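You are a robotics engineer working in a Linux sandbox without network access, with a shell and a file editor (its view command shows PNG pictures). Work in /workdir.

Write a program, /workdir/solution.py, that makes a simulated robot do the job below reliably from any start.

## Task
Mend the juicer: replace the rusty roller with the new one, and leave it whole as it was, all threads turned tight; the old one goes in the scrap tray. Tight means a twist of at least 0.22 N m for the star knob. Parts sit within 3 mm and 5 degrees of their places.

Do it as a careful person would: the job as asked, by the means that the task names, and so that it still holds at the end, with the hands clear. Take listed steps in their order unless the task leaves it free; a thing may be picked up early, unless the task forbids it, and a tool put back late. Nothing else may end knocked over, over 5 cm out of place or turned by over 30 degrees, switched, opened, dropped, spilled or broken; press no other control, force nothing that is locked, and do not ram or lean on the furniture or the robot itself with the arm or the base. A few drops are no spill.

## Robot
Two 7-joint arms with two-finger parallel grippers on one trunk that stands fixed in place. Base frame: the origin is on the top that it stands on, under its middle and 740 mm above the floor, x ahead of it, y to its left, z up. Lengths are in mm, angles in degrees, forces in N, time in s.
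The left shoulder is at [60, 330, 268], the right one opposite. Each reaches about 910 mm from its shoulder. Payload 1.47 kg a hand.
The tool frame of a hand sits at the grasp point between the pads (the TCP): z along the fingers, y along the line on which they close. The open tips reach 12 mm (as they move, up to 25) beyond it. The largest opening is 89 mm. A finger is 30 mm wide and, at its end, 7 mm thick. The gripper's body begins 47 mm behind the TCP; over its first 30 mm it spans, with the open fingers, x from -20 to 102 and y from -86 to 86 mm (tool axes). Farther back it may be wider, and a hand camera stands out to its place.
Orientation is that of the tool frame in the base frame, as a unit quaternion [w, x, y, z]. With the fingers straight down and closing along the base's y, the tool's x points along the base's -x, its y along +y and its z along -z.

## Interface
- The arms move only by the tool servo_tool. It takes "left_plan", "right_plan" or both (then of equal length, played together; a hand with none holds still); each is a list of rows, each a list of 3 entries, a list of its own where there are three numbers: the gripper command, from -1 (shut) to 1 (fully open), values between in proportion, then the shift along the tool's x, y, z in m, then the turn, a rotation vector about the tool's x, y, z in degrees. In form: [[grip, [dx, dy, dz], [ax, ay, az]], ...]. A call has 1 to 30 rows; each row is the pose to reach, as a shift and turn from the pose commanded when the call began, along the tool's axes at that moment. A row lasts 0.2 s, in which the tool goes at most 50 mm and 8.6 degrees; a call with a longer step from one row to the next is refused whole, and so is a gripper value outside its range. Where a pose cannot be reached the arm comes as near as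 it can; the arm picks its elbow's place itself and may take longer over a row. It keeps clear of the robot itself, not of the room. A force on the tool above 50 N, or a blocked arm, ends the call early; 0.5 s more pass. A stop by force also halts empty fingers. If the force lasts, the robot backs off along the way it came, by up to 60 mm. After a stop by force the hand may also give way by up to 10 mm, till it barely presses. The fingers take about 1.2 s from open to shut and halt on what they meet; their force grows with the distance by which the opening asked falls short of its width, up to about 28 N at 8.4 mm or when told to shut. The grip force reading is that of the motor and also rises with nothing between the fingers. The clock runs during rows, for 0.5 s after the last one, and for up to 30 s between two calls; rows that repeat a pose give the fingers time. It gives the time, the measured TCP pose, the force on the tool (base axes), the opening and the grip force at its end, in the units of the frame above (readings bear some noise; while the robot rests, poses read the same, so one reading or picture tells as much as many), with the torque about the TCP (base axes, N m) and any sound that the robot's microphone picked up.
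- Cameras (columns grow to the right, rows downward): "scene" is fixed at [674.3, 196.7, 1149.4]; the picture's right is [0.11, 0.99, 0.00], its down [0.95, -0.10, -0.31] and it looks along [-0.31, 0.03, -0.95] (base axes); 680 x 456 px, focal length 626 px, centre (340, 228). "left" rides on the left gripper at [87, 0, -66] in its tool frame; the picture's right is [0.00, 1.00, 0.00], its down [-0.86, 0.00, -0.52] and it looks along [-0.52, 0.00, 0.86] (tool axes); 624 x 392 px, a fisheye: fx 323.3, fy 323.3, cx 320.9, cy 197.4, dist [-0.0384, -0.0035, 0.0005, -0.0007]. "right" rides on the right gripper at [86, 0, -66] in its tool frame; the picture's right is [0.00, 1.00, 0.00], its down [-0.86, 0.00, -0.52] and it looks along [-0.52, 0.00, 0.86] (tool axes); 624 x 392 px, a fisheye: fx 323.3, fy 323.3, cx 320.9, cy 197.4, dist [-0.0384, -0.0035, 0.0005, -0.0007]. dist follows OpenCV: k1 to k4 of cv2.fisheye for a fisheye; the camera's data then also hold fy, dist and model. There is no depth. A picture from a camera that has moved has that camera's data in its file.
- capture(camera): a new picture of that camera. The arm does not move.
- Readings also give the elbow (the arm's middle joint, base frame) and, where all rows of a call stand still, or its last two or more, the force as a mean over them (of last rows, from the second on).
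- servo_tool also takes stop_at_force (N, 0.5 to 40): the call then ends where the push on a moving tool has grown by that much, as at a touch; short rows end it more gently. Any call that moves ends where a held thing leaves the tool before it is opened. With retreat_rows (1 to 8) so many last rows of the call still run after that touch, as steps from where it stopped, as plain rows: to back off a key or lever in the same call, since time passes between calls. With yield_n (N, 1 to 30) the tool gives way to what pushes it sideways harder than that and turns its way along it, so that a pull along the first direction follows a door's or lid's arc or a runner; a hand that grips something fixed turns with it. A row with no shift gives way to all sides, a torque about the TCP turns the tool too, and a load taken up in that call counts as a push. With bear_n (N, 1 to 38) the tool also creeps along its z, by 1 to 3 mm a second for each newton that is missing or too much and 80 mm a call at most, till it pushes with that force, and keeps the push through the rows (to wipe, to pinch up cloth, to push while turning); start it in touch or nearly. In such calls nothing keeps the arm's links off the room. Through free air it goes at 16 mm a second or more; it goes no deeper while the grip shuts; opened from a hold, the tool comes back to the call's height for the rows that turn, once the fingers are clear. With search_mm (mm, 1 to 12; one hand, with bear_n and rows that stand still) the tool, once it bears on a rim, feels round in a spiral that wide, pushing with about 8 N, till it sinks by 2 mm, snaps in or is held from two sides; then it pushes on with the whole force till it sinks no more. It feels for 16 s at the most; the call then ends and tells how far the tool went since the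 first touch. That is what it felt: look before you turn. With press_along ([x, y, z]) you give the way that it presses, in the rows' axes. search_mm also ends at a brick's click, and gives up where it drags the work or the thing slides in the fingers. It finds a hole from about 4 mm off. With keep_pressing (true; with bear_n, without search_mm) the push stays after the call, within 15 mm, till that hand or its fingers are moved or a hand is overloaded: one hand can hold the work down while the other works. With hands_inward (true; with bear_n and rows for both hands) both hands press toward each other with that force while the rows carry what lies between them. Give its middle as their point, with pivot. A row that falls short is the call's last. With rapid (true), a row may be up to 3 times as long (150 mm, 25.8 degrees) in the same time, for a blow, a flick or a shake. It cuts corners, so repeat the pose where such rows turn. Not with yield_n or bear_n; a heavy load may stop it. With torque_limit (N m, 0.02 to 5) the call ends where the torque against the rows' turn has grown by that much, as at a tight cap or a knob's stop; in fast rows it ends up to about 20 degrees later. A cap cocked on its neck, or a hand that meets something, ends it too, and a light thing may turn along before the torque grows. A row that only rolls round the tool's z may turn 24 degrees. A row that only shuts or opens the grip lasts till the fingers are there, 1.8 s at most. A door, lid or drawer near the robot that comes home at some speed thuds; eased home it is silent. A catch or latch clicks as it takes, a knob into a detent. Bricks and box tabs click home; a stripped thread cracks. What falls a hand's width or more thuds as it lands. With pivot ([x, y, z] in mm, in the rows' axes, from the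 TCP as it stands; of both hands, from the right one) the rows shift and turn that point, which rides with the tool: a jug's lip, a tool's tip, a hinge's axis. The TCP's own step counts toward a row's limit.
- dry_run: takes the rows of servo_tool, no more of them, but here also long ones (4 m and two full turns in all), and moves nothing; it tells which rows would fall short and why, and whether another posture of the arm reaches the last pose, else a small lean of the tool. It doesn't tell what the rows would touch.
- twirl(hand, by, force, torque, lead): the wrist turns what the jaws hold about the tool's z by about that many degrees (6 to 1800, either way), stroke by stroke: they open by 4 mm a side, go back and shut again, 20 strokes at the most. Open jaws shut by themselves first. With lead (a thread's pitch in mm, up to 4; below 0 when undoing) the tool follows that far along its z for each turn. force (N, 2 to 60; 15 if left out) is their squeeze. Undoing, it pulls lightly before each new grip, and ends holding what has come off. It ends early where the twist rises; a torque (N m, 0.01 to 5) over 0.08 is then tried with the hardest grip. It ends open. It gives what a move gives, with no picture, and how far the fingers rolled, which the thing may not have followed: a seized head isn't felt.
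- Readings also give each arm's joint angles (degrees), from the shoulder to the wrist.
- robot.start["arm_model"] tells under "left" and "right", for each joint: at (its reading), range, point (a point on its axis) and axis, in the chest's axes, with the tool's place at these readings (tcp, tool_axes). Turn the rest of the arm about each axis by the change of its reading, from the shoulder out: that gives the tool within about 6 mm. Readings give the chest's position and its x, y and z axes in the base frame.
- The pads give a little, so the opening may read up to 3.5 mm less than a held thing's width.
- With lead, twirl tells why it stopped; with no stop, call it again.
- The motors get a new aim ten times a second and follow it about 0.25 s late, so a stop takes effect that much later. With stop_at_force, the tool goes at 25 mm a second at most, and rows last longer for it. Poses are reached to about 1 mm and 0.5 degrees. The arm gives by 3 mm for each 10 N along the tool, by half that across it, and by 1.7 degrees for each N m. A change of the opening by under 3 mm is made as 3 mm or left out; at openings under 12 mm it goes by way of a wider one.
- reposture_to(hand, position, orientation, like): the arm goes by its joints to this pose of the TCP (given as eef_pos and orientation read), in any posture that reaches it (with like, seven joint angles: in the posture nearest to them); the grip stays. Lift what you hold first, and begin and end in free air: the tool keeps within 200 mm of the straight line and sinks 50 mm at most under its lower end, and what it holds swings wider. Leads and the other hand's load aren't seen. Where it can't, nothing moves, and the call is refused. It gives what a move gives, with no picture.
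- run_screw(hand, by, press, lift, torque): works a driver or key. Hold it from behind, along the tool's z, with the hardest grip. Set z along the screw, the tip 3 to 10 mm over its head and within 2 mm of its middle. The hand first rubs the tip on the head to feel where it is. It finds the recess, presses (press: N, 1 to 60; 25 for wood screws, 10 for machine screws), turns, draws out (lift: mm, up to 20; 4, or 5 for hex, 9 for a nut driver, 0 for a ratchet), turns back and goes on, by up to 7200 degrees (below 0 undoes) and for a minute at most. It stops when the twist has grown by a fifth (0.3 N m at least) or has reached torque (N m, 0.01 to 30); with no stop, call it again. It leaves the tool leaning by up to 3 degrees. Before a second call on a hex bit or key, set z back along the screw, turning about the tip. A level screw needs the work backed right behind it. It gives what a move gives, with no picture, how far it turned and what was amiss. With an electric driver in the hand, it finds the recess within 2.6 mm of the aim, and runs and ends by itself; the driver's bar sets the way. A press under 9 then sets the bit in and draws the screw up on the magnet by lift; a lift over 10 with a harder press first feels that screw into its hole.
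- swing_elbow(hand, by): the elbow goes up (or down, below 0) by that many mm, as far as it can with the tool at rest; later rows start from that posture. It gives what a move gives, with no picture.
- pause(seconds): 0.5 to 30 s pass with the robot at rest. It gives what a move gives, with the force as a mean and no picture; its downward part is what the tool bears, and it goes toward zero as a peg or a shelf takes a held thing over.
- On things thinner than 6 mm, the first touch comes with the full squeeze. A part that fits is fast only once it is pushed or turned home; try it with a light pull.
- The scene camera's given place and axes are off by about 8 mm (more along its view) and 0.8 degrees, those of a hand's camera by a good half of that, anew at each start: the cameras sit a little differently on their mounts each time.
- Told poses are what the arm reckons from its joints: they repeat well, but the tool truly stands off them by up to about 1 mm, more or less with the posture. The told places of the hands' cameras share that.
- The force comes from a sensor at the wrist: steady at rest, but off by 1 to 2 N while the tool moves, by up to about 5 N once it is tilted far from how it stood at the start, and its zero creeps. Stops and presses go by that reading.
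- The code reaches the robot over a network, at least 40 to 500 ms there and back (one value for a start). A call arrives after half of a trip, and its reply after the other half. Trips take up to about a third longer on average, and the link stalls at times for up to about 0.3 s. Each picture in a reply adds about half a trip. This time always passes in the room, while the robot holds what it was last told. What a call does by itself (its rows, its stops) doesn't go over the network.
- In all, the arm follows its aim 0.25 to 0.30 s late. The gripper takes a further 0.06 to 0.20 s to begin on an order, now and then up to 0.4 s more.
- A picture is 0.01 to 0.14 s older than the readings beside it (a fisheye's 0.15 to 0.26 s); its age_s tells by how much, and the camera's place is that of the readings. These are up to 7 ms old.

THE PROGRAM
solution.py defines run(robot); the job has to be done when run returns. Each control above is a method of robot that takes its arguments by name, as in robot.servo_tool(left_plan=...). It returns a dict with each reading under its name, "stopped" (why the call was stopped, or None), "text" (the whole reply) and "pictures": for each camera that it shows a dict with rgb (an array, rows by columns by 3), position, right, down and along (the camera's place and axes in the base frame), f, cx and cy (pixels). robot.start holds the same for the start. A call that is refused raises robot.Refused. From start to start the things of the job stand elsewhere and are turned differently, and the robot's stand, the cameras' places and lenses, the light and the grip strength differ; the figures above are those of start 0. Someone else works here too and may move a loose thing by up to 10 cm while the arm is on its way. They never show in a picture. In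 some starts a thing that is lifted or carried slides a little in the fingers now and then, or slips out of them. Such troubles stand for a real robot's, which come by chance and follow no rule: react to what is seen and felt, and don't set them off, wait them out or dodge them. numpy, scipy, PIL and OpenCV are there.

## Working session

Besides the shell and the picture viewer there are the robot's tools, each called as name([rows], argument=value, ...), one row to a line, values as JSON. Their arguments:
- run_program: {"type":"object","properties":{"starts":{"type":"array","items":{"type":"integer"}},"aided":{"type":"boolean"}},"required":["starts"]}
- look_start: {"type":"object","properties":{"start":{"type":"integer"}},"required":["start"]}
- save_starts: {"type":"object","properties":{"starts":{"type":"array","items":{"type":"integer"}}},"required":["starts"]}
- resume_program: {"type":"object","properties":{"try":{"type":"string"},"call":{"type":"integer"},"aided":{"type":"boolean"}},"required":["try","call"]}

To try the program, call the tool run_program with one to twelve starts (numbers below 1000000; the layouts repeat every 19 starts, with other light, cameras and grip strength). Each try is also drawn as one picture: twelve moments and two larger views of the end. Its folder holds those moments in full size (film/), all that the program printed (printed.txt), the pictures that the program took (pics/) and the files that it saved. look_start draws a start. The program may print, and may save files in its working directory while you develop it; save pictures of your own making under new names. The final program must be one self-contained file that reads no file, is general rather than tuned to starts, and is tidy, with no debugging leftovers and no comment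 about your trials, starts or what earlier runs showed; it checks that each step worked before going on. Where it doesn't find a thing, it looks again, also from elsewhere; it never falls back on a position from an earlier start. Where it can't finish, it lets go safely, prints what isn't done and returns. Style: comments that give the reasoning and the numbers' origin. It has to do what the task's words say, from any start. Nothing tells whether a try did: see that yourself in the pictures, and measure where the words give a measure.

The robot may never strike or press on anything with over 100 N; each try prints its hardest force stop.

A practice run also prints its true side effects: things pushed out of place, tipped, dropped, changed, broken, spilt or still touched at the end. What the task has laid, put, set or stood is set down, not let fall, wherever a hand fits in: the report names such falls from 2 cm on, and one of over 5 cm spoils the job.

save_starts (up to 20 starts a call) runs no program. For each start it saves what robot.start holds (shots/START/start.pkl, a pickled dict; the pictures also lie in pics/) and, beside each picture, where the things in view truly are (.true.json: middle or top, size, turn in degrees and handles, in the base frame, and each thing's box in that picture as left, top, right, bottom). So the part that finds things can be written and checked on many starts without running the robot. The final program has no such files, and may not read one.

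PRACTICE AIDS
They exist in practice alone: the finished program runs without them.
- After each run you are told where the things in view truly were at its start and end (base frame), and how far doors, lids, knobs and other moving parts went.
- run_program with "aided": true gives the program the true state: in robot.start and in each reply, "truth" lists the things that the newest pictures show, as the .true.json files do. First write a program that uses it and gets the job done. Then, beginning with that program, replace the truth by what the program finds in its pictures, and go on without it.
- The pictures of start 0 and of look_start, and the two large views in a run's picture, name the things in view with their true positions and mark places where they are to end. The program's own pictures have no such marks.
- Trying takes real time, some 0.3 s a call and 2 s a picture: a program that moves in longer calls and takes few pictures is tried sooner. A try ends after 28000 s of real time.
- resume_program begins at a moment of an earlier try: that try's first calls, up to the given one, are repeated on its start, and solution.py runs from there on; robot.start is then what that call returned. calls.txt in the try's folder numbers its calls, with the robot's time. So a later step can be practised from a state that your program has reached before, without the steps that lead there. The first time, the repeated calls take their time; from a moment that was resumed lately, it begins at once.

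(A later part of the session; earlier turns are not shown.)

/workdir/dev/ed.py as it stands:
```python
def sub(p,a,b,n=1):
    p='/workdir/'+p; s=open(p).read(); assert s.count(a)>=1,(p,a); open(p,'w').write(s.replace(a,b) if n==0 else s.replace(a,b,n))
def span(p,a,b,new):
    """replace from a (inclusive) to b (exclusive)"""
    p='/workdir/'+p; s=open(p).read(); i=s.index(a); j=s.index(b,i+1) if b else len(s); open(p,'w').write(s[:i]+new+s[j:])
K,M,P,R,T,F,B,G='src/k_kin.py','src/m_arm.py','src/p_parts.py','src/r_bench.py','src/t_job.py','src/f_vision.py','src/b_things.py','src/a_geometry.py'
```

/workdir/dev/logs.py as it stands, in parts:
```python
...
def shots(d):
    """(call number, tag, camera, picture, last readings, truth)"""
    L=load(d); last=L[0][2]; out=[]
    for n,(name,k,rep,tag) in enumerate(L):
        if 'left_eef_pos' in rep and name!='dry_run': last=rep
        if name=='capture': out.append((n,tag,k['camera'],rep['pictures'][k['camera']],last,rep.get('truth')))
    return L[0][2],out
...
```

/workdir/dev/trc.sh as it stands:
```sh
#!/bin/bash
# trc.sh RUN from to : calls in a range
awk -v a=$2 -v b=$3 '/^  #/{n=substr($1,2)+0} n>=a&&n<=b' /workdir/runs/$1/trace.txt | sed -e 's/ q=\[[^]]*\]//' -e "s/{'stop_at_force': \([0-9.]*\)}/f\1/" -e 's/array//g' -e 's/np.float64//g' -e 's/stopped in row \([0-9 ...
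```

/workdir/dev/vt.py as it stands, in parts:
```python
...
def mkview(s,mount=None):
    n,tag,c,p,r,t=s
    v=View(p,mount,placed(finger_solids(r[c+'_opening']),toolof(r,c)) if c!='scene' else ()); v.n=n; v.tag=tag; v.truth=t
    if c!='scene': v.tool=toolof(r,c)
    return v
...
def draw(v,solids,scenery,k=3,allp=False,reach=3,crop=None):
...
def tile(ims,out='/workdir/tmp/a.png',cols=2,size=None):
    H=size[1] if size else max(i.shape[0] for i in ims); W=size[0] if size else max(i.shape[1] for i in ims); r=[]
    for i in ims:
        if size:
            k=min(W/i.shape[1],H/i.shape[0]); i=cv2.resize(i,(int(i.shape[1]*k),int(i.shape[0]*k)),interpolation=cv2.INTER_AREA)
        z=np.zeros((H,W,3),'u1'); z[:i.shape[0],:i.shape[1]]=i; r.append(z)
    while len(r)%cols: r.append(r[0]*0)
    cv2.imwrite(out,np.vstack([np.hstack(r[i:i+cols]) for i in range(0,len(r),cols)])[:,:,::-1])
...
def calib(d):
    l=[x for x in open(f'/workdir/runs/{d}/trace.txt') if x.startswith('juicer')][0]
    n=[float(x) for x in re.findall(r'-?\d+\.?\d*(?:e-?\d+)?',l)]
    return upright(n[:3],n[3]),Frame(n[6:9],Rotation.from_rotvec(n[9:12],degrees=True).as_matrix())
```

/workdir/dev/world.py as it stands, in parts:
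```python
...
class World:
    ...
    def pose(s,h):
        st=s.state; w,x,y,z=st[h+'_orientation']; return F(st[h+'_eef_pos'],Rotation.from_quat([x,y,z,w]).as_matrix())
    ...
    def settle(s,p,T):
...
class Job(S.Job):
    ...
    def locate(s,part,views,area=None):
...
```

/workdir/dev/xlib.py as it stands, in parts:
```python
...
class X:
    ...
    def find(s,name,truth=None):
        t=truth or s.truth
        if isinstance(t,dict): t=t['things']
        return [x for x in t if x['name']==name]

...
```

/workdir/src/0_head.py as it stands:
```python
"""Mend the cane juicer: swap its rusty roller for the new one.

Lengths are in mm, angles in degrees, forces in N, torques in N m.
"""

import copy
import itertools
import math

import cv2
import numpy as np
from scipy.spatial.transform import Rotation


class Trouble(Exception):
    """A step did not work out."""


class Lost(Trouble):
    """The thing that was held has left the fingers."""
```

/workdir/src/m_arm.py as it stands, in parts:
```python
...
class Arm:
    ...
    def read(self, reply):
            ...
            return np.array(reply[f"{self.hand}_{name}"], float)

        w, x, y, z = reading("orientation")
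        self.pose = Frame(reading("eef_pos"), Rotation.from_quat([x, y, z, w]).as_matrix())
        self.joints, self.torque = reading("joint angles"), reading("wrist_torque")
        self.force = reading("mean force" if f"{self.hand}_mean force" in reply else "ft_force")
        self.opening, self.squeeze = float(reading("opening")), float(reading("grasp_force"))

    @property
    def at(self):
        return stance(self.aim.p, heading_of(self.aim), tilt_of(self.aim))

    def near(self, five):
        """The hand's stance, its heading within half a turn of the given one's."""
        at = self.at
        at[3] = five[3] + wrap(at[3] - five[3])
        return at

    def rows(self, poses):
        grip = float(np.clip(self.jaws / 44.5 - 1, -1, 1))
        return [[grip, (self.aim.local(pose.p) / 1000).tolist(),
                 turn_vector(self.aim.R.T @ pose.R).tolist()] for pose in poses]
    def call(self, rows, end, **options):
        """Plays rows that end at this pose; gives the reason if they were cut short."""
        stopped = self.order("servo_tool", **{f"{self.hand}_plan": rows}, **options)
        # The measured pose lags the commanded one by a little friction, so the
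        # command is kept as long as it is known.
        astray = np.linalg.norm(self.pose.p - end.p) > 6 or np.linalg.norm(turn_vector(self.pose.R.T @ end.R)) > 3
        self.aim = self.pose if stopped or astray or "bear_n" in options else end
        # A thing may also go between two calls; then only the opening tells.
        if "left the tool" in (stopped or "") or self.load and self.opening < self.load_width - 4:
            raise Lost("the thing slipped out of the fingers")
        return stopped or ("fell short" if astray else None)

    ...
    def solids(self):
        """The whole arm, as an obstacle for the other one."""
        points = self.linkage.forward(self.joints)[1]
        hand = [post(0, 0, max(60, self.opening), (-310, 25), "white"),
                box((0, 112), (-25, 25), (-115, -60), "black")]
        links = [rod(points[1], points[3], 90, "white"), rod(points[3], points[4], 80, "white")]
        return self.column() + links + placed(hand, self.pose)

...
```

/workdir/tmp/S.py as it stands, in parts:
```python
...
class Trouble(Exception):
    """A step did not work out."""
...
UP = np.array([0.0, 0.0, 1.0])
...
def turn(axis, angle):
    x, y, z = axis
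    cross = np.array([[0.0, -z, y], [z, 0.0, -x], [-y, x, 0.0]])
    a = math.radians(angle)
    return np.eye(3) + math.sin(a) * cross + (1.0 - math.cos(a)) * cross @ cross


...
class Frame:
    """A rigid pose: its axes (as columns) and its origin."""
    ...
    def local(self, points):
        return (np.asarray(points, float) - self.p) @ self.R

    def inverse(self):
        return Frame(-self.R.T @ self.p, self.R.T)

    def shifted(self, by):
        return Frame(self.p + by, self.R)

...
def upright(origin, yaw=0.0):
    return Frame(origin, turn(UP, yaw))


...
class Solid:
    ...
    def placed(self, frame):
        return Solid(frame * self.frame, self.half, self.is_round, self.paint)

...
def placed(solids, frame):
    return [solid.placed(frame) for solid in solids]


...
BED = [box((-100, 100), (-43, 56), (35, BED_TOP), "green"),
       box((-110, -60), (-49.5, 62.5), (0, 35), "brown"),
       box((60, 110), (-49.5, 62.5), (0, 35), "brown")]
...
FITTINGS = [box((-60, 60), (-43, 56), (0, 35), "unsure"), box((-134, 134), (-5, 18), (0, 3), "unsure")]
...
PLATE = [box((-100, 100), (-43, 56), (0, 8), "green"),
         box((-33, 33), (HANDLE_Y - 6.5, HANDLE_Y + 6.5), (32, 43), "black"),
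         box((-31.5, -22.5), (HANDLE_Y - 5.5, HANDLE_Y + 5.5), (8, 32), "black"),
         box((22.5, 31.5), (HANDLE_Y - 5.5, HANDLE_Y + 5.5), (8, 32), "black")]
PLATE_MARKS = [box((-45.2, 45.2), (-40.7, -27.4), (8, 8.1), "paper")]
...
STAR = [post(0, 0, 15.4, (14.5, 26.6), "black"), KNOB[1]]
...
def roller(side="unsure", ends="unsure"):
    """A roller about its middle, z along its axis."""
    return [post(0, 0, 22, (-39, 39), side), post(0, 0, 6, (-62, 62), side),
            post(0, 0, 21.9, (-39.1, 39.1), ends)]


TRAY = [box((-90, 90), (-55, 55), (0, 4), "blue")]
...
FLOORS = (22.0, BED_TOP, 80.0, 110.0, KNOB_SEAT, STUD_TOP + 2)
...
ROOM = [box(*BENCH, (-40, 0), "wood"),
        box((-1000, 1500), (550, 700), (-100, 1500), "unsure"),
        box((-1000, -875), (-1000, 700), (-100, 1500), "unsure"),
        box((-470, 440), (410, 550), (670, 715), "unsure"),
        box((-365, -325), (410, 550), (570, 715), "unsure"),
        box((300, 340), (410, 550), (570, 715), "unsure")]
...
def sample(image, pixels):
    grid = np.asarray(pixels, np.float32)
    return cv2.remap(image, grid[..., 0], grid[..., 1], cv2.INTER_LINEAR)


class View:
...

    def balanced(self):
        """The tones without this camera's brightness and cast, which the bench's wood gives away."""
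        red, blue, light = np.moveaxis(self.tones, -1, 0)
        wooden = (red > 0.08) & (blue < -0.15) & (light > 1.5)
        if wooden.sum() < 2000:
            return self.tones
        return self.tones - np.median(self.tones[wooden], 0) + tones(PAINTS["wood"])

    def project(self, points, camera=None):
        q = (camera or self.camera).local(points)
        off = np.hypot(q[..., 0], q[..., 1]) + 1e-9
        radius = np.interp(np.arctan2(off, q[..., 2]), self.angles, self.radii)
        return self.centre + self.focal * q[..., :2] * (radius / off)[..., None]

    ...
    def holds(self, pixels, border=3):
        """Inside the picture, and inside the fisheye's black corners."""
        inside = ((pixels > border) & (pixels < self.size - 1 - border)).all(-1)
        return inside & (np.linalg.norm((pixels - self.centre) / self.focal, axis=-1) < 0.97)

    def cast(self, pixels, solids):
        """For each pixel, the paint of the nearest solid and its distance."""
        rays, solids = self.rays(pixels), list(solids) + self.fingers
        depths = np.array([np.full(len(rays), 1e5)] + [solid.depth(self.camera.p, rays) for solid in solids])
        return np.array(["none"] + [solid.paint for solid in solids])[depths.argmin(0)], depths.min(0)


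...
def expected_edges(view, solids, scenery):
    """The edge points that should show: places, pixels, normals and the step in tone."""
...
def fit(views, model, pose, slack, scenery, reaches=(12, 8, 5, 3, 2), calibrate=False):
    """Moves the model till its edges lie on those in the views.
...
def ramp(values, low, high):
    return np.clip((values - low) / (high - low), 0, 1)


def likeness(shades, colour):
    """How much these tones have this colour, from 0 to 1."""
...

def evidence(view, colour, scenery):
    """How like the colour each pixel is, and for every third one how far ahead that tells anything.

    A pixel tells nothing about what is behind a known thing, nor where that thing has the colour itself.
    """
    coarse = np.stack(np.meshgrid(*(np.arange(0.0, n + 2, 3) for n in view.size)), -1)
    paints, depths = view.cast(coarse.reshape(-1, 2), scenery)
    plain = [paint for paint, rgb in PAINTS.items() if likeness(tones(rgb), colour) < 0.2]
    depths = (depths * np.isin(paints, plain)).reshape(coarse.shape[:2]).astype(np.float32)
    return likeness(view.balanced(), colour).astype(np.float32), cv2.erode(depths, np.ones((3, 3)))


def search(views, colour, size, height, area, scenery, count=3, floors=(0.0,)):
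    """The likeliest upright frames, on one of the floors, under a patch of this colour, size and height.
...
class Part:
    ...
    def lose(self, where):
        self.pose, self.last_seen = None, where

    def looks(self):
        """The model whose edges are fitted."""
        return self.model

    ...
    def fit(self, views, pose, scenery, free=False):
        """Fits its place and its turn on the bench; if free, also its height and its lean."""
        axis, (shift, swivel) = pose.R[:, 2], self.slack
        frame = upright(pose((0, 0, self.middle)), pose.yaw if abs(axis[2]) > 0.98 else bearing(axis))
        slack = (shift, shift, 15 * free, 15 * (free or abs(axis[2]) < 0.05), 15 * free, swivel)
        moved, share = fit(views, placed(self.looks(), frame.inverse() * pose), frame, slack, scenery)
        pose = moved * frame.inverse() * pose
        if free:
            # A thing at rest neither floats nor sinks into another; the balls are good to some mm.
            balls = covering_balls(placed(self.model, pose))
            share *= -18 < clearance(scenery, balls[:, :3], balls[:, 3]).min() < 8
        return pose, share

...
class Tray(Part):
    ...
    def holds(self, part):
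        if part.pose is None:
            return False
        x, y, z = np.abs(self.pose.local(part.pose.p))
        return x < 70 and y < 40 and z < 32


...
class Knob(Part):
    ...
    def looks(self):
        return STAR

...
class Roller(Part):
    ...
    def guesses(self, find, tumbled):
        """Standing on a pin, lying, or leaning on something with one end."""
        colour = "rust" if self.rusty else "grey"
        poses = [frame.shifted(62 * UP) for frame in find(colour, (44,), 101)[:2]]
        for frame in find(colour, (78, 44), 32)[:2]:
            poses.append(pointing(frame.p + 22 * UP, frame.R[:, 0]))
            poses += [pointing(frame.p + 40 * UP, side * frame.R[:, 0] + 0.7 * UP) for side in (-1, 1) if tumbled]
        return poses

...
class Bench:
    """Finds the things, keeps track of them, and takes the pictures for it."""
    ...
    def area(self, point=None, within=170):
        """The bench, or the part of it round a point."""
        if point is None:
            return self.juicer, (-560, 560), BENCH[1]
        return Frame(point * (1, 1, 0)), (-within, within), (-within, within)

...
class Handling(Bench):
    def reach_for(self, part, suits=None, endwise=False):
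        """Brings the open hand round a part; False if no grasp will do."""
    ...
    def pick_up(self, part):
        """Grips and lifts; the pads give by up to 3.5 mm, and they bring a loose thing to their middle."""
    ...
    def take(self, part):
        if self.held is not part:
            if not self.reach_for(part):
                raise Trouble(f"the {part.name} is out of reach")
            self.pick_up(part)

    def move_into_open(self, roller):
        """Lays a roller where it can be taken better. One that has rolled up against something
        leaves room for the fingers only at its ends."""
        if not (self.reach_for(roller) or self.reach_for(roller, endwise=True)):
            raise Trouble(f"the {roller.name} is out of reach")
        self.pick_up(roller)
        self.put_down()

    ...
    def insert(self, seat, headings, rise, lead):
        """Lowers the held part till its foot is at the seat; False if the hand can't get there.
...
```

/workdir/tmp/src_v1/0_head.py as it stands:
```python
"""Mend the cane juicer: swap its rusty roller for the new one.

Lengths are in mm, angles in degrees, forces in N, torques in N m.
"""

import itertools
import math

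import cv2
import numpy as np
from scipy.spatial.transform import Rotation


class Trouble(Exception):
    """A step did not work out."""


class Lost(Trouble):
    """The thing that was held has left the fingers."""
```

```bash
cd /workdir; grep -h "^swung\|^tray touch" runs/020_start*/trace.txt runs/019_start*/trace.txt; python3 - <<'EOF'
import pickle
def load(r):
    f=open(f'/workdir/runs/{r}/log.pkl','rb'); out=[]
    while True:
        try: out.append(pickle.load(f))
        except EOFError: return out
L=load('020_start0')
for i in (269,270,271,272):
    n,k,r,_=L[i]; print(i,[l for l in r['text'].split('\n') if not l.startswith(('left_','right_','chest','t:'))], [x for x in r.keys() if not x.startswith(('left_','right_','chest'))])
EOF
n=$(grep -B1 "^swung" runs/020_start1/trace.txt | head -1 | sed 's/^  #\([0-9]*\).*/\1/'); W=200 dev/trc.sh 020_start1 $((n-3)) $((n+2))
```

```text
tray touch 0.6184573228311478 [44.79 18.  ] 25
swung [-1.2  0.2 12.9] [-0.77 -2.62  5.99]
tray touch -5.3304509320398665 [-134.89   30.  ] 17
swung [2.  1.4 1.7] [0.76 1.23 1.88]
tray touch 0.2196537742416922 [-45.14  18.  ] 25
swung [-1.4 -0.5 12.8] [-0.85  2.05  5.89]
tray touch 0.1734500887701529 [-43.77  18.  ] 24
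swung [-2.6 -2.8 14.6] [-0.61  1.12  6.09]
tray touch 0.2711749257168634 [-134.92   30.  ] 21
swung [-3.3  0.2 11. ] [0.57 0.56 5.98]
tray touch 0.05646488651782988 [-44.85  18.  ] 24
swung [-0.5 -2.4 14.1] [-0.92  1.4   5.89]
tray touch -3.5801244144119835 [-135.07   30.  ] 17
swung [0.  0.9 5.2] [0.17 0.39 2.28]
tray touch -0.3166252364596147 [-45.04  18.  ] 24
swung [-1.9 -1.1 13.3] [-0.24  1.63  6.09]
tray touch -1.045714850253887 [-135.23   30.  ] 21
swung [-3.1  1.1  9.5] [0.82 1.45 5.58]
tray touch 0.8517180629014831 [-45.06  18.  ] 25
swung [-0.6 -0.1 -1.9] [-0.71  0.18  6.89]
tray touch -3.623591011078446 [-135.15   30.  ] 17
swung [0.4 2.2 3.3] [0.92 0.78 2.58]
tray touch 0.47827989377083213 [-45.73  18.  ] 24
swung [ 0.8 -2.3 17.7] [0.6  0.98 6.09]
tray touch -0.8344259225735868 [-45.05  18.  ] 24
swung [-3.2 -1.  13. ] [-0.63  1.45  5.39]
269 ["left joints allow a turn about the tool's z of: [350.0, -30.0]", 'hardest press of base, trunk or arm so far: 51 N', 'stops so far: 1'] ['stopped', 'text', 't', "left joints allow a turn about the tool's z of", 'hardest press of base, trunk or arm so far', 'stops so far', 'truth', 'pictures']
270 ["left joints allow a turn about the tool's z of: [330.0, -30.0]", 'hardest press of base, trunk or arm so far: 51 N', 'stops so far: 1'] ['stopped', 'text', 't', "left joints allow a turn about the tool's z of", 'hardest press of base, trunk or arm so far', 'stops so far', 'truth', 'pictures']
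271 ["left joints allow a turn about the tool's z of: [330.0, -30.0]", 'hardest press of base, trunk or arm so far: 51 N', 'stops so far: 1'] ['stopped', 'text', 't', "left joints allow a turn about the tool's z of", 'hardest press of base, trunk or arm so far', 'stops so far', 'truth', 'pictures']
272 ["left joints allow a turn about the tool's z of: [350.0, -40.0]", 'hardest press of base, trunk or arm so far: 51 N', 'stops so far: 1'] ['stopped', 'text', 't', "left joints allow a turn about the tool's z of", 'hardest press of base, trunk or arm so far', 'stops so far', 'truth', 'pictures']
 #211 reposture_to t=484.6 scrap/lay_in_tray/travel/swing_elbow l n=0 {'position': [433.9177276011974, 425.04770452349817, 130.51522546601996], 'orientation': [-0.2390089208842761, -0.3707524613004975
 #212 capture {'camera': 'left'} scrap/lay_in_tray/look
locate scrap tray 1 1 [0.85] (([-260.46, 19.94, 0. ]), ([0., 0., 1.]), 0.2) 3.4 
 #213 t=490.1 scrap/lay_in_tray/touch_down/feel l n=20 f4.0 p=[434.7 425.9 75.3] h=-134.9 ti=29.9 F=[-0.1 0.3 -4.7] T=[ 0.02 -0.12 0.02] op=43.5 gf=27.3 STOP 19: the force on t
tray touch -5.3304509320398665 [-134.89 30. ] 17
 #214 t=494.2 scrap/lay_in_tray l n=16 f20 p=[453.3 445.1 40. ] h=-134.8 ti=30.7 F=[2. 1.4 1.7] T=[-0.16 0.16 -0.01] op=43.2 gf=27.0
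swung [2. 1.4 1.7] [0.76 1.23 1.88]
 #215 t=497.0 scrap/lay_in_tray/let_go/grip l n=1 p=[452.8 444.7 40. ] h=-134.8 ti=30.7 F=[ 0.09 0.17 -0.49] T=[-0.04 0. -0.01] op=56.8 gf=0.0
 #216 t=501.6 lay_in_tray/let_go/lift/feel l n=18 f18.0 p=[452.4 443.6 118.5] h=-134.8 ti=30.3 F=[-0.23 0.23 0.36] T=[-0.05 -0.06 0.03] op=56.8 gf=0.0
```

```bash
cd /workdir; python3 - <<'EOF'
import pickle,glob,collections
def load(r):
    f=open(r,'rb'); out=[]
    while True:
        try: out.append(pickle.load(f))
        except Exception: return out
seen=collections.Counter()
import re
for r in sorted(glob.glob('/workdir/runs/*/log.pkl')):
    L=load(r); hp=None
    for e in L:
        t=e[2].get('text','') if isinstance(e[2],dict) else ''
        if e[0]=='dry_run': continue
        for l in t.split('\n'):
            if not l.startswith(('left','right','chest','t:','stops so')):
                if l.startswith('hardest'): hp=l; continue
                seen[re.sub(r'[-\d.]+','#',l)[:230]]+=1
    if hp: print(r[14:-8],hp)
for l,c in seen.most_common(30): print(c,l)
L=load('/workdir/runs/020_start0/log.pkl'); print(L[46][2]['right_elbow'],L[44][2]['right_elbow'])
EOF
ls runs/020_start0/film | head -20
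```

```text
020_start0 hardest press of base, trunk or arm so far: 51 N
1492 taken
94 stopped in row # (right hand): the force on the tool changed by as much as was asked; the commanded pose now lies on the row's line, as far along as the tool got
84 stopped in row # (left hand): the force on the tool changed by as much as was asked; the commanded pose now lies on the row's line, as far along as the tool got
30 fingers rolled: #
30 strokes: #
28 stopped: the twist at the wrist rose to the torque asked for
15 stopped in row # (right hand): the torque grew by the amount asked; the commanded pose is now the measured one
13 stopped in row # (left hand): the torque grew by the amount asked; the commanded pose is now the measured one
4 heard: thud
4 stopped in row # (left hand): the held thing left the tool; the commanded pose is now the measured one
2 the right tool went since the first touch: [#, #, #]
2 stopped in row # (right hand): the held thing left the tool; the commanded pose is now the measured one
1 the left tool went since the first touch: [#, #, #]
1 stopped in row # (left hand): it sank and bears again, or is held from two sides; the commanded pose is now the measured one
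1 stopped in row # (right hand): the force on the tool passed its limit at # N (the readings are from after the stop); the commanded pose is now the measured one
1 the right upper arm leant on something, up to # N
1 stopped in row # (right hand): the arm was blocked (upper arm on something outside); the commanded pose is now the measured one
1 stopped in row # (right hand): it sank and bears again, or is held from two sides; the commanded pose is now the measured one
[177.0, -589.0, 357.0] [187.0, -565.1, 399.9]
00_0s.png
01_32s.png
02_76s.png
03_114s.png
04_166s.png
05_267s.png
06_373s.png
07_580s.png
08_678s.png
09_793s.png
10_984s.png
11_1101s.png
```

View /workdir/runs/020_start0/film.png

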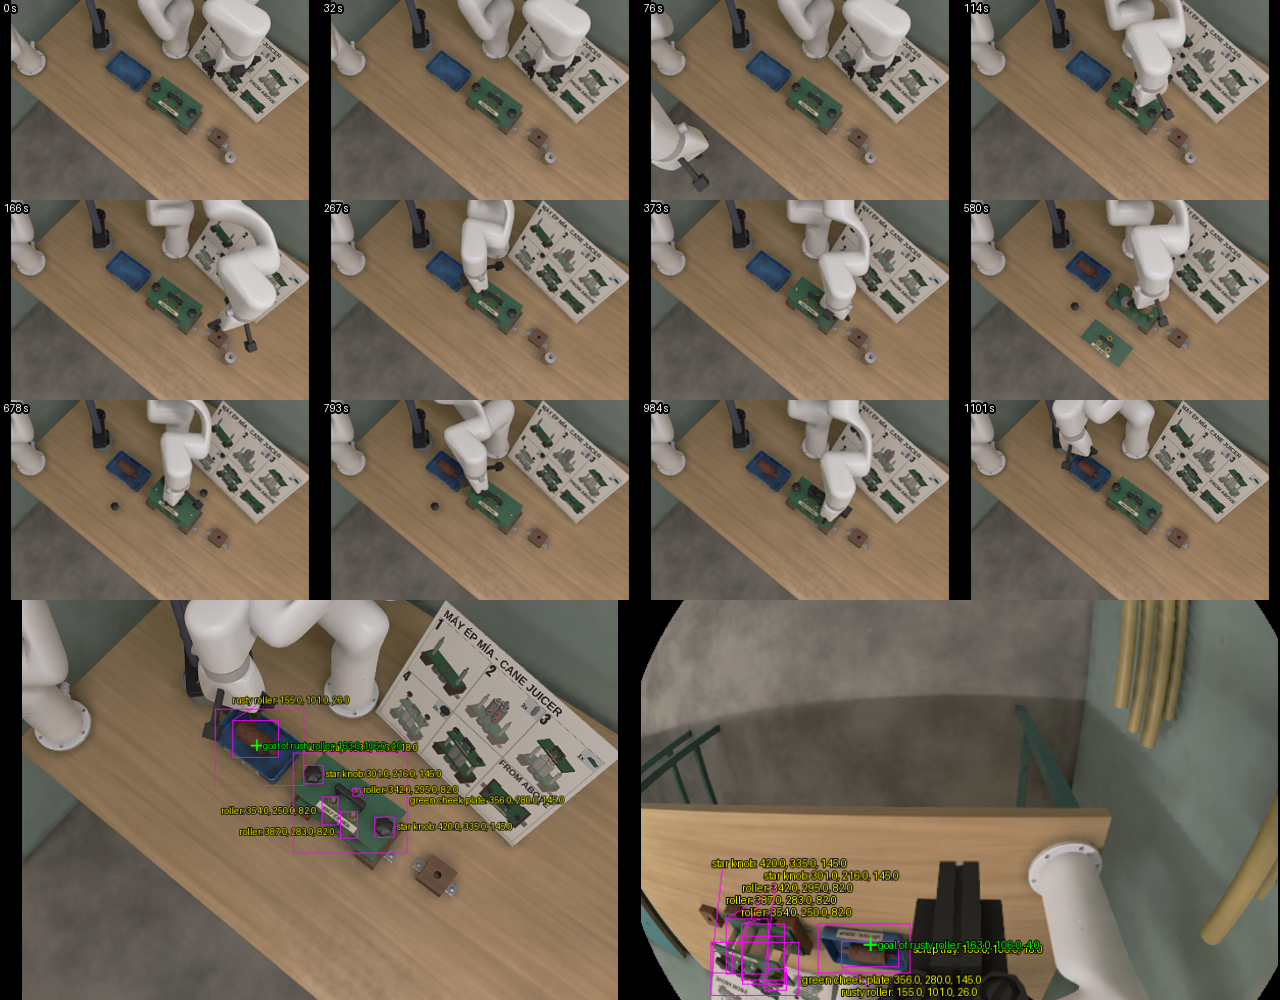

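```bash
cd /workdir; n=$(grep -B1 "slipped out" runs/020_start2/trace.txt | head -1 | sed 's/^  #\([0-9]*\).*/\1/'); echo $n; W=150 dev/trc.sh 020_start2 $((n-1)) $((n+22)) | grep -v reposture | head -30; python3 dev/logs.py 020_start2 2 1 $n-300; cat dev/vt.py
```

```text
258
 #258 t=508.6 insert/go_above/travel/move l n=20 p=[377.1 183. 214.8] h=-23.7 ti=0.2 F=[ 0.2 0.2 -0.3] T=[-0.04 0.02 0.03] op=0.0 gf=13.8 STOP 12: the
TROUBLE the thing slipped out of the fingers ['<lambda>', 'screw_on', 'put_on', 'insert', 'go_above', 'travel', 'move', 'play', 'call']
 #259 t=510.2 recover/grip l n=1 p=[377.1 182.9 214.8] h=-23.7 ti=0.2 F=[ 0.22 0.21 -0.16] T=[-0.03 0.03 0.03] op=47.2 gf=0.0
 #260 t=513.6 recover/feel l n=14 f25.0 p=[377.2 183.2 270.1] h=-23.7 ti=0.2 F=[ 0.02 0.23 -0.37] T=[-0.04 0.01 0.03] op=47.2 gf=0.1
 #262 t=516.2 seek/look_down_on/travel/move l n=10 p=[383.8 159. 300. ] h=-74.8 ti=0.2 F=[ 0.1 0.1 -0.5] T=[-0.03 0.02 0.02] op=47.2 gf=0.0
 #263 capture {'camera': 'left'} stand_up/seek/look_down_on/look
 #265 t=520.0 seek/look_down_on/travel/move l n=15 p=[400. 193.6 299.7] h=25.0 ti=-0.0 F=[-0.2 0.3 -0.5] T=[-0.06 -0.02 0.04] op=47.2 gf=0.1
 #266 capture {'camera': 'left'} stand_up/seek/look_down_on/look
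locate star knob 2 44 [0.67, 0.66, 0.47, 0.47, 0.46] (([-249.33, 99.33, 27.57]), ([-0.04, -0.94, 0.34]), -40.1) None err [ 39.7 -53.9 14.3] scrap tilt
 #268 t=529.4 inspect/look_down_on/travel/move l n=17 p=[566.8 337.5 187.4] h=-66.5 ti=-0.3 F=[ 0. 0.1 -0.5] T=[-0.02 -0.01 0.03] op=47.2 gf=0.0
 #270 capture {'camera': 'left'} seek/inspect/look_down_on/look
 #272 t=533.9 inspect/look_down_on/travel/move l n=12 p=[582.3 361.8 187.4] h=3.6 ti=0.0 F=[ 0.1 0.2 -0.6] T=[-0.04 0.02 0.03] op=47.2 gf=0.0
 #273 capture {'camera': 'left'} seek/inspect/look_down_on/look
 #275 t=537.0 inspect/look_down_on/travel/move l n=12 p=[564.9 384.7 187.8] h=73.6 ti=-0.1 F=[ 0.1 0.3 -0.6] T=[-0.06 0.02 0.03] op=47.2 gf=0.0
 #276 capture {'camera': 'left'} seek/inspect/look_down_on/look
locate star knob 3 65 [0.33, 0.3, 0.26, 0.24, 0.18] (([-254.74, 93.47, 6.17]), ([ 0.02, -0.99, -0.12]), 3.2) 22.8 err [ 38.4 -46. -13.5] scrap tilt 0
TROUBLE the star knob is out of reach ['<lambda>', 'screw_on', 'put_on', 'stand_up', 'take']
 #277 t=549.8 recover/feel l n=19 f25.0 p=[564.7 384.3 270.1] h=73.5 ti=-0.1 F=[-0.01 0.23 -0.47] T=[-0.05 0.01 0.02] op=47.2 gf=0.1
TROUBLE the star knob is out of reach ['<lambda>', 'screw_on', 'put_on', 'stand_up', 'take']
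 #278 t=551.6 recover/feel l n=6 f25.0 p=[564.6 384.2 289.5] h=73.5 ti=-0.1 F=[-0.24 0.26 -0.61] T=[-0.04 -0.03 0.03] op=47.2 gf=0.0
TROUBLE the star knob is out of reach ['<lambda>', 'screw_on', 'put_on', 'stand_up', 'take']
 #279 t=553.4 recover/feel l n=6 f25.0 p=[565.3 384.8 310. ] h=73.5 ti=-0.1 F=[ 0.06 0.09 -0.63] T=[-0.02 0.01 0.02] op=47.2 gf=0.1
TROUBLE the star knob is out of reach ['<lambda>', 'screw_on', 'put_on', 'stand_up', 'take']
 #280 t=555.2 recover/feel l n=6 f25.0 p=[565.3 384.7 330. ] h=73.5 ti=-0.1 F=[-0.15 0.32 -0.69] T=[-0.05 -0.03 0.03] op=47.2 gf=0.1
TROUBLE the star knob is out of reach ['<lambda>', 'screw_on', 'put_on', 'stand_up', 'take']
import sys; sys.path[:0]=['/workdir','/workdir/dev','/workdir/tmp']
import glob,time
exec(''.join(open(p).read() for p in sorted(glob.glob('/workdir/src/*.py'))))
from logs import *
np.set_printoptions(precision=2,suppress=True,linewidth=170)
def toolof(r,h):
    w,x,y,z=r[h+'_orientation']; return Frame(r[h+'_eef_pos'],Rotation.from_quat([x,y,z,w]).as_matrix())
def mkview(s,mount=None):
    n,tag,c,p,r,t=s
    v=View(p,mount,placed(finger_solids(r[c+'_opening']),toolof(r,c)) if c!='scene' else ()); v.n=n; v.tag=tag; v.truth=t
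    if c!='scene': v.tool=toolof(r,c)
    return v
def trueJ(T):
    pl=[x for x in T if x['name']=='green cheek plate'][0]
    return upright(np.array(pl['centre'])-turn(UP,pl['yaw'])@[0,6.4,145],pl['yaw'])
def draw(v,solids,scenery,k=3,allp=False,reach=3,crop=None):
    im=cv2.resize(v.rgb.astype('u1'),None,fx=k,fy=k,interpolation=cv2.INTER_CUBIC)
    f=lambda p:tuple(int(x) for x in np.round((p+0.5)*k-0.5))
    if allp:
        for s in solids:
            for p in v.project(edges(s,v.camera.p,2.0)[0]): cv2.circle(im,f(p),1,(255,0,255),-1)
        return im
    pts,px,n,st=expected_edges(v,solids,scenery)
    if len(pts):
        sh,ok=seek_edges(v,px,n,st,reach)
        for p,nn,s,o in zip(px,n,sh,ok):
            cv2.circle(im,f(p),1,(0,255,255) if o and abs(s)<1.2 else (255,0,0),-1)
    if crop and len(pts):
        lo=np.maximum(px.min(0)-crop,0)*k; hi=(px.max(0)+crop)*k; im=im[int(lo[1]):int(hi[1]),int(lo[0]):int(hi[0])]
    return im
def tile(ims,out='/workdir/tmp/a.png',cols=2,size=None):
    H=size[1] if size else max(i.shape[0] for i in ims); W=size[0] if size else max(i.shape[1] for i in ims); r=[]
    for i in ims:
        if size:
            k=min(W/i.shape[1],H/i.shape[0]); i=cv2.resize(i,(int(i.shape[1]*k),int(i.shape[0]*k)),interpolation=cv2.INTER_AREA)
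        z=np.zeros((H,W,3),'u1'); z[:i.shape[0],:i.shape[1]]=i; r.append(z)
    while len(r)%cols: r.append(r[0]*0)
    cv2.imwrite(out,np.vstack([np.hstack(r[i:i+cols]) for i in range(0,len(r),cols)])[:,:,::-1])
RUNS=['011_start0','011_start1','011_start2','011_start3','010_start5','010_start7','011_start8','011_start9','011_start13','011_start14','011_start17','011_start18']
import re
def calib(d):
    l=[x for x in open(f'/workdir/runs/{d}/trace.txt') if x.startswith('juicer')][0]
    n=[float(x) for x in re.findall(r'-?\d+\.?\d*(?:e-?\d+)?',l)]
    return upright(n[:3],n[3]),Frame(n[6:9],Rotation.from_rotvec(n[9:12],degrees=True).as_matrix())
```

View /workdir/tmp/a.png

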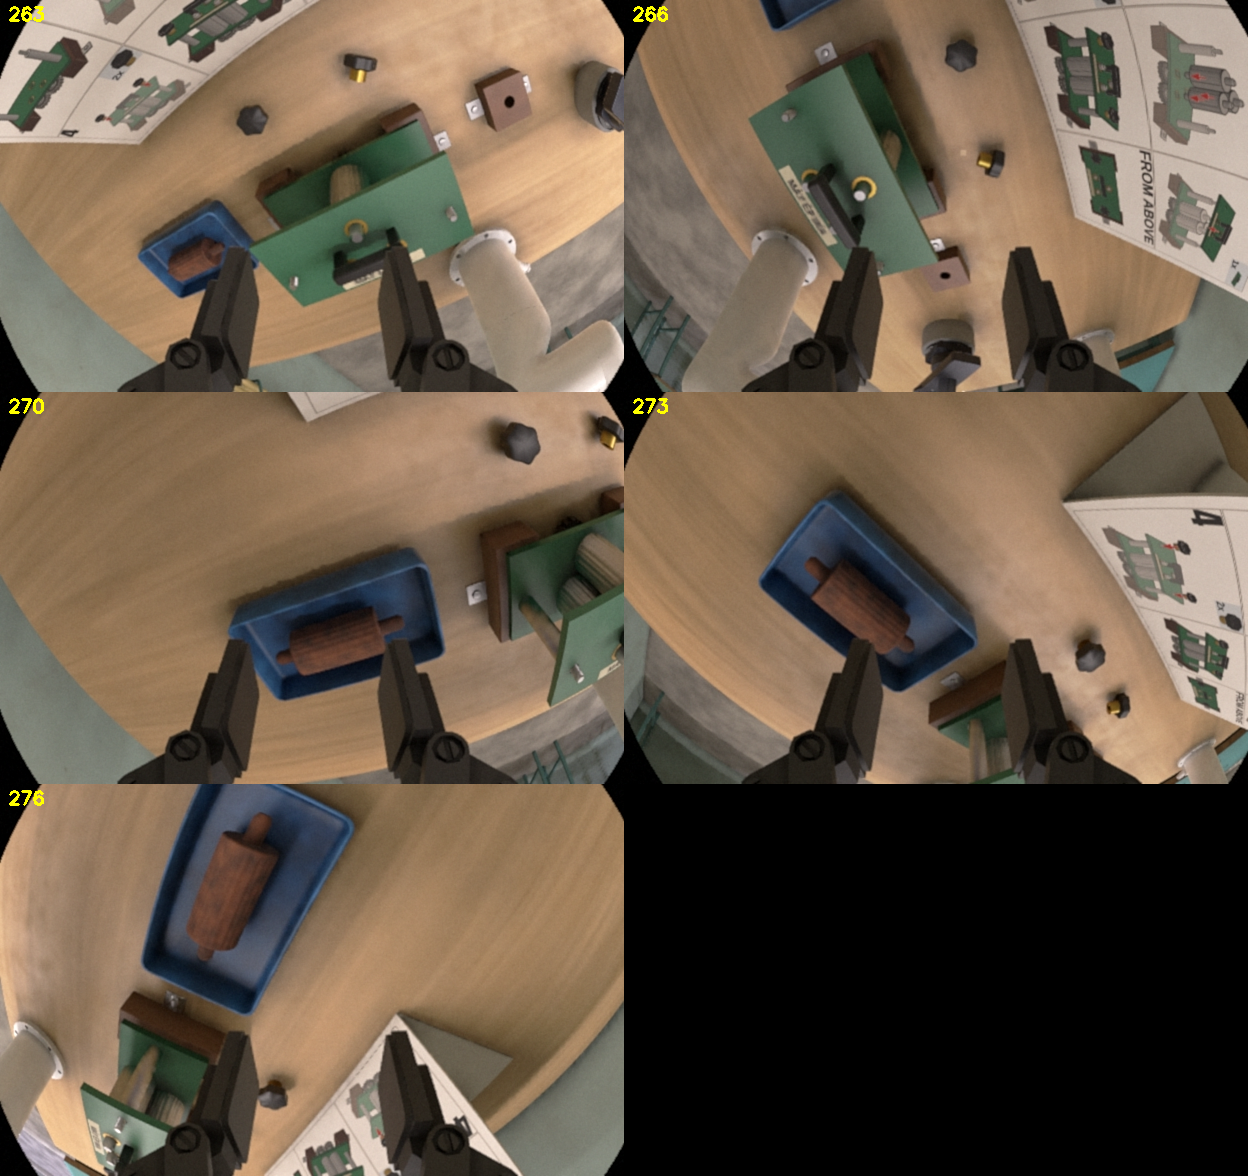

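```bash
cd /workdir; cat > tmp/e.py <<'EOF'
import sys; sys.path.insert(0,'/workdir/dev')
from ed import *
sub('src/0_head.py',"import copy\n","import copy\nimport functools\n")
sub(F,"    def balanced(self):","    @functools.cached_property\n    def balanced(self):")
sub(F,"view.balanced()","view.balanced",0)
sub(R,"view.balanced()","view.balanced",0)
sub(F,'''def evidence(view, colour, scenery):''','''def coverage(views, solids, scenery, colour):
    """How much of the first solid has this colour, where the views should show it."""
    body, likes = solids[0], [0.0]
    points = body.frame(np.array(list(itertools.product((-0.6, -0.2, 0.2, 0.6), repeat=3))) * body.half)
    for view in views:
        pixels = view.project(points)
        paints, depths = view.cast(pixels, solids)
        shown = view.holds(pixels) & (paints == body.paint) & (view.cast(pixels, scenery)[1] > depths)
        likes += list(likeness(sample(view.balanced.astype(np.float32), pixels[None])[0], colour)[shown])
    return np.mean(likes)


def evidence(view, colour, scenery):''')
EOF
python3 tmp/e.py; cat > tmp/v6.py <<'EOF'
import sys; sys.path.insert(0,'/workdir/dev')
from vt import *
import collections
res=collections.defaultdict(list)
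for d in sys.argv[1:]:
    st,S=shots(d); J,mount=calib(d); out=collections.defaultdict(list)
    for s in S:
        if s[2]=='scene' or not s[5]: continue
        v=mkview(s,mount); so={}
        for i,t in enumerate(s[5]):
            if t['name']=='star knob' and t['tilt']<3: so[i]=('black',placed(STAR,upright(np.array(t['centre'])-14*UP)))
            if t['name']=='green cheek plate' and t['tilt']<3: so[i]=('green',placed(PLATE+PLATE_MARKS,upright(t['centre'],t['yaw'])*Frame((0,-6.4,-22))))
            if t['name']=='rusty roller': so[i]=('rust',placed(roller('rust','rust'),Frame(t['centre'],turn(UP,t['yaw'])@turn((1,0,0),t['tilt']))))
            if t['name']=='roller': so[i]=(None,placed(roller(),Frame(t['centre'],turn(UP,t['yaw'])@turn((1,0,0),t['tilt']))))
            if t['name']=='scrap tray': so[i]=(None,placed(TRAY,upright(np.array(t['centre'])*(1,1,0),t['yaw'])))
        for i,(c,m) in so.items():
            if not c or np.linalg.norm((m[0].frame.p-v.tool.p)[:2])>120 or s[1]=='held': continue
            sc=placed(ROOM+BED+FITTINGS,J)+[x for j,(_,mm) in so.items() if j!=i for x in mm]
            if c=='rust' and np.linalg.norm(m[0].frame.p-J((23.5,-13.6,82)))<5 and any(abs(mm[0].frame.p[2]-127)<3 for cc,mm in so.values() if cc=='green'): continue
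            out[c].append((round(coverage([v],m,sc,c),2),s[0]))
    print(d,{c:([(float(a),b) for a,b in sorted(x)[:3]],float(np.median([a for a,b in x]))) for c,x in out.items()})
EOF
python3 tmp/v6.py 020_start{0,1,2,4,7,8,10,11} 019_start{5,9,17} | cut -c1-260
```

```text
020_start0 {'green': ([(0.5, 106), (0.58, 85), (0.7, 228)], 0.86), 'black': ([(0.44, 106), (0.59, 116), (0.6, 97)], 0.835), 'rust': ([(0.88, 250), (0.91, 267), (0.94, 252)], 0.97)}
020_start1 {'green': ([(0.0, 111), (0.0, 304), (0.0, 306)], 0.73), 'black': ([(0.0, 163), (0.11, 304), (0.16, 306)], 0.76), 'rust': ([(0.57, 196), (0.72, 194), (0.86, 212)], 0.97)}
020_start2 {'green': ([(0.01, 54), (0.06, 52), (0.17, 20)], 0.575), 'black': ([(0.17, 141), (0.25, 44), (0.3, 41)], 0.74), 'rust': ([(0.63, 170), (0.71, 168), (0.87, 270)], 0.96)}
020_start4 {'green': ([(0.16, 14), (0.36, 336), (0.48, 55)], 0.83), 'black': ([(0.17, 151), (0.37, 17), (0.57, 21)], 0.88), 'rust': ([(0.75, 183), (0.83, 185), (0.87, 197)], 0.96)}
020_start7 {'green': ([(0.01, 65), (0.01, 353), (0.05, 399)], 0.685), 'black': ([(0.1, 157), (0.24, 423), (0.29, 112)], 0.69), 'rust': ([(0.53, 190), (0.74, 188), (0.9, 204)], 0.97)}
020_start8 {'green': ([(0.14, 15), (0.39, 398), (0.48, 352)], 0.765), 'black': ([(0.0, 181), (0.0, 218), (0.0, 225)], 0.89), 'rust': ([(0.88, 188), (0.92, 190), (0.93, 203)], 0.98)}
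020_start10 {'green': ([(0.0, 98), (0.0, 260), (0.0, 262)], 0.86), 'black': ([(0.0, 145), (0.34, 45), (0.39, 36)], 0.875), 'rust': ([(0.95, 194), (0.96, 180), (0.97, 182)], 0.98)}
020_start11 {'green': ([(0.11, 21), (0.41, 342), (0.46, 54)], 0.79), 'black': ([(0.26, 42), (0.33, 345), (0.49, 32)], 0.925), 'rust': ([(0.94, 180), (0.95, 194), (0.96, 182)], 0.98)}
019_start5 {'green': ([(0.0, 116), (0.0, 383), (0.0, 385)], 0.835), 'black': ([(0.29, 50), (0.48, 44), (0.57, 23)], 0.91), 'rust': ([(0.84, 211), (0.88, 213), (0.94, 224)], 0.96)}
019_start9 {'green': ([(0.17, 18), (0.34, 578), (0.46, 67)], 0.81), 'black': ([(0.0, 511), (0.23, 49), (0.28, 162)], 0.8), 'rust': ([(0.94, 224), (0.95, 212), (0.95, 361)], 0.98)}
019_start17 {'green': ([(0.01, 59), (0.01, 354), (0.02, 400)], 0.6), 'black': ([(0.32, 48), (0.36, 44), (0.47, 19)], 0.76), 'rust': ([(0.61, 178), (0.7, 176), (0.87, 194)], 0.96)}
```

```bash
cd /workdir; cat > tmp/e.py <<'EOF'
import sys; sys.path.insert(0,'/workdir/dev')
from ed import *
sub(P,'''        pose = moved * frame.inverse() * pose
        if free:''','''        pose = moved * frame.inverse() * pose
        if self.handled and self.colour in ("black", "rust") and len(views) > 1:
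            # Any dark corner offers edges to a dark thing. Where it truly is, over half of it has its colour.
            share *= ramp(coverage(views, placed(self.looks(), pose), scenery, self.colour), 0.05, 0.4)
        if free:''')
sub(P,'''    @property
    def sure(self):''','''    @property
    def colour(self):
        return "rust" if self.rusty else "grey"

    @property
    def sure(self):''')
sub(P,'''        colour = "rust" if self.rusty else "grey"
        poses = [frame.shifted(62 * UP) for frame in find(colour, (44,), 101)[:2]]
        for frame in find(colour, (78, 44), 32)[:2]:''','''        poses = [frame.shifted(62 * UP) for frame in find(self.colour, (44,), 101)[:2]]
        for frame in find(self.colour, (78, 44), 32)[:2]:''')
sub(T,'''            if not self.reach_for(part):
                raise Trouble(f"the {part.name} is out of reach")
            self.pick_up(part)
''','''            if not self.reach_for(part):
                part.lose(part.pose.p)
                raise Trouble(f"the {part.name} is out of reach")
            self.pick_up(part)
''')
sub(T,'''self.reach_for(roller, endwise=True)):
''','''self.reach_for(roller, endwise=True)):
            roller.lose(roller.pose.p)
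''')
sub(M,"np.linalg.norm(self.pose.p - end.p) > 6 or","np.linalg.norm(self.pose.p - end.p) > 10 or")
sub(M,'''        # The measured pose lags the commanded one by a little friction, so the
        # command is kept as long as it is known.''','''        # The measured pose lags the commanded one by friction, and by 6 mm under a push of 20 N,
        # so the command is kept as long as it is known.''')
EOF
python3 tmp/e.py; cat > tmp/v7.py <<'EOF'
"""v7.py RUN part calls... : locate offline with the other things at their true places"""
import sys; sys.path.insert(0,'/workdir/dev')
from vt import *
def dbg(*a): print(*a)
def dbg_err(*a): return ''
def tpose(t):
    R=turn(UP,t['yaw'])@turn((1,0,0),t['tilt']); mid={'star knob':(0,0,14),'green cheek plate':(0,6.4,22),'scrap tray':(0,0,18)}.get(t['name'],(0,0,0))
    return Frame(np.array(t['centre'])-R@mid,R)
def bench(d,calls,name,near=None):
    st,S=shots(d); J,mount=calib(d)
    class Rb: start=st
    b=Bench(Rb); b.arm,b.idle=sorted(b.arms,key=lambda a:np.linalg.norm(a.foot-J.p)); b.settle(J); b.mount=mount; b.old=b.rollers[0]; b.old.rusty=True
    ss=[s for s in S if s[0] in calls]; b.idle.read(ss[-1][4]); T={}
    for s in [x for x in S if x[0]<=calls[-1] and x[5]]:
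        ks=[t for t in s[5] if t['name']=='star knob']; T.update({t['name']:t for t in s[5]})
        if len(ks)==2: K=ks
        rs=[t for t in s[5] if t['name']=='roller' and min(np.linalg.norm(t['centre']-r.home.p) for r in b.rollers[1:])>8]
        if rs: N=rs[0]
    for k,t in zip(b.knobs,K): k.pose=tpose(t)
    b.plate.pose=tpose(T['green cheek plate']); b.old.pose=tpose(T['rusty roller']); b.new.pose=tpose(N); b.tray.pose=tpose(T['scrap tray']); b.block.pose=J*Frame((220,20,0))
    if 'leaflet' in T: t=T['leaflet']; b.leaflet.pose=upright(np.array(t['centre'])*(1,1,0),t['yaw'])*Frame((0,-67,0))
    part={'k0':b.knobs[0],'k1':b.knobs[1],'old':b.old,'new':b.new,'plate':b.plate}[name]
    return b,part,[mkview(s,mount) for s in ss]
if __name__=='__main__':
    b,part,views=bench(sys.argv[1],[int(x) for x in sys.argv[3:]],sys.argv[2])
    print('true',b.juicer.local(part.pose.p),b.juicer.R.T@part.pose.R[:,2]); part.pose=None; t=time.time()
    print(b.locate(part,views,b.area()),time.time()-t)
EOF
python3 tmp/v7.py 020_start2 k0 263 266;python3 tmp/v7.py 020_start2 k1 263 266; python3 tmp/v7.py 020_start2 k1 270 273 276
```

```text
true [ 78.96 142.11  17.  ] [-0.62 -0.79  0.  ]
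true [-60.48 140.23   0.  ] [0. 0. 1.]
true [-60.48 140.23   0.  ] [0. 0. 1.]Traceback (most recent call last):
  File "/workdir/tmp/v7.py", line 27, in <module>
    print(b.locate(part,views,b.area()),time.time()-t)
          ~~~~~~~~^^^^^^^^^^^^^^^^^^^^^
  File "<string>", line 1320, in locate
NameError: name 'dbg' is not defined
Traceback (most recent call last):
  File "/workdir/tmp/v7.py", line 27, in <module>
    print(b.locate(part,views,b.area()),time.time()-t)
          ~~~~~~~~^^^^^^^^^^^^^^^^^^^^^
  File "<string>", line 1320, in locate
NameError: name 'dbg' is not defined
Traceback (most recent call last):
  File "/workdir/tmp/v7.py", line 27, in <module>
    print(b.locate(part,views,b.area()),time.time()-t)
          ~~~~~~~~^^^^^^^^^^^^^^^^^^^^^
  File "<string>", line 1320, in locate
NameError: name 'dbg' is not defined
```

```bash
cd /workdir; sed -i 's/^def dbg(\*a): print(\*a)$/import vt; vt.dbg=print; vt.dbg_err=lambda *a:""/' tmp/v7.py; for a in "k0 263 266" "k1 263 266" "k1 270 273 276"; do python3 tmp/v7.py 020_start2 $a; done
```

```text
true [ 78.96 142.11  17.  ] [-0.62 -0.79  0.  ]
locate star knob 2 44 [0.62, 0.6, 0.57, 0.56, 0.5] (array([-231.2 ,   99.67,   27.18]), array([ 0.04, -0.96,  0.29]), -69.4) None 
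True 4.620259523391724
true [-60.48 140.23   0.  ] [0. 0. 1.]
locate star knob 2 54 [0.96, 0.82, 0.82, 0.74, 0.73] (array([-60.11, 140.28,   0.  ]), array([0., 0., 1.]), 4.1) None 
True 6.276178598403931
true [-60.48 140.23   0.  ] [0. 0. 1.]
locate star knob 3 64 [0.64, 0.56, 0.56, 0.39, 0.38] (array([-59.46, 139.77,  -0.  ]), array([0., 0., 1.]), 6.1) None 
True 9.558132886886597
```

```bash
cd /workdir; cat > tmp/v8.py <<'EOF'
from v7 import *
b,part,views=bench('020_start2',[263,266],'k0'); true=part.pose; part.pose=None
sc=b.solids(part,seen=True); b.locate(part,views,b.area()); false=part.pose
tf,sh=part.fit(views,true,sc); print(sh,b.juicer.local(tf.p))
ims=[]
for p in (tf,false):
    print(coverage(views,placed(STAR,p),sc,'black'),[len(expected_edges(v,placed(STAR,p),sc)[0]) for v in views])
    for v in views:
        im=draw(v,placed(STAR,p),sc,k=8); c=(v.project(p((0,0,14)))*8).astype(int); ims.append(im[max(c[1]-200,0):max(c[1]+200,10),max(c[0]-200,0):c[0]+200])
tile(ims,cols=4)
for f in ([0.0],FLOORS): print([ (b.juicer.local(x.p)).round() for x in search(views,'black',(34,),22,b.area(),sc,floors=f)])
EOF
cd tmp; python3 v8.py
```

```text
locate star knob 2 44 [0.62, 0.6, 0.57, 0.56, 0.5] (array([-231.2 ,   99.67,   27.18]), array([ 0.04, -0.96,  0.29]), -69.4) None 
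0.3571043055030613 [ 87.08 153.13  16.96]
0.2862033139365588 [137, 83]
0.5901773396592874 [176, 0]
[array([-173.,   68.,    0.])]
[array([-14., 257.,  80.]), array([-104.,  269.,   80.]), array([-233.,   86.,   22.])]
```

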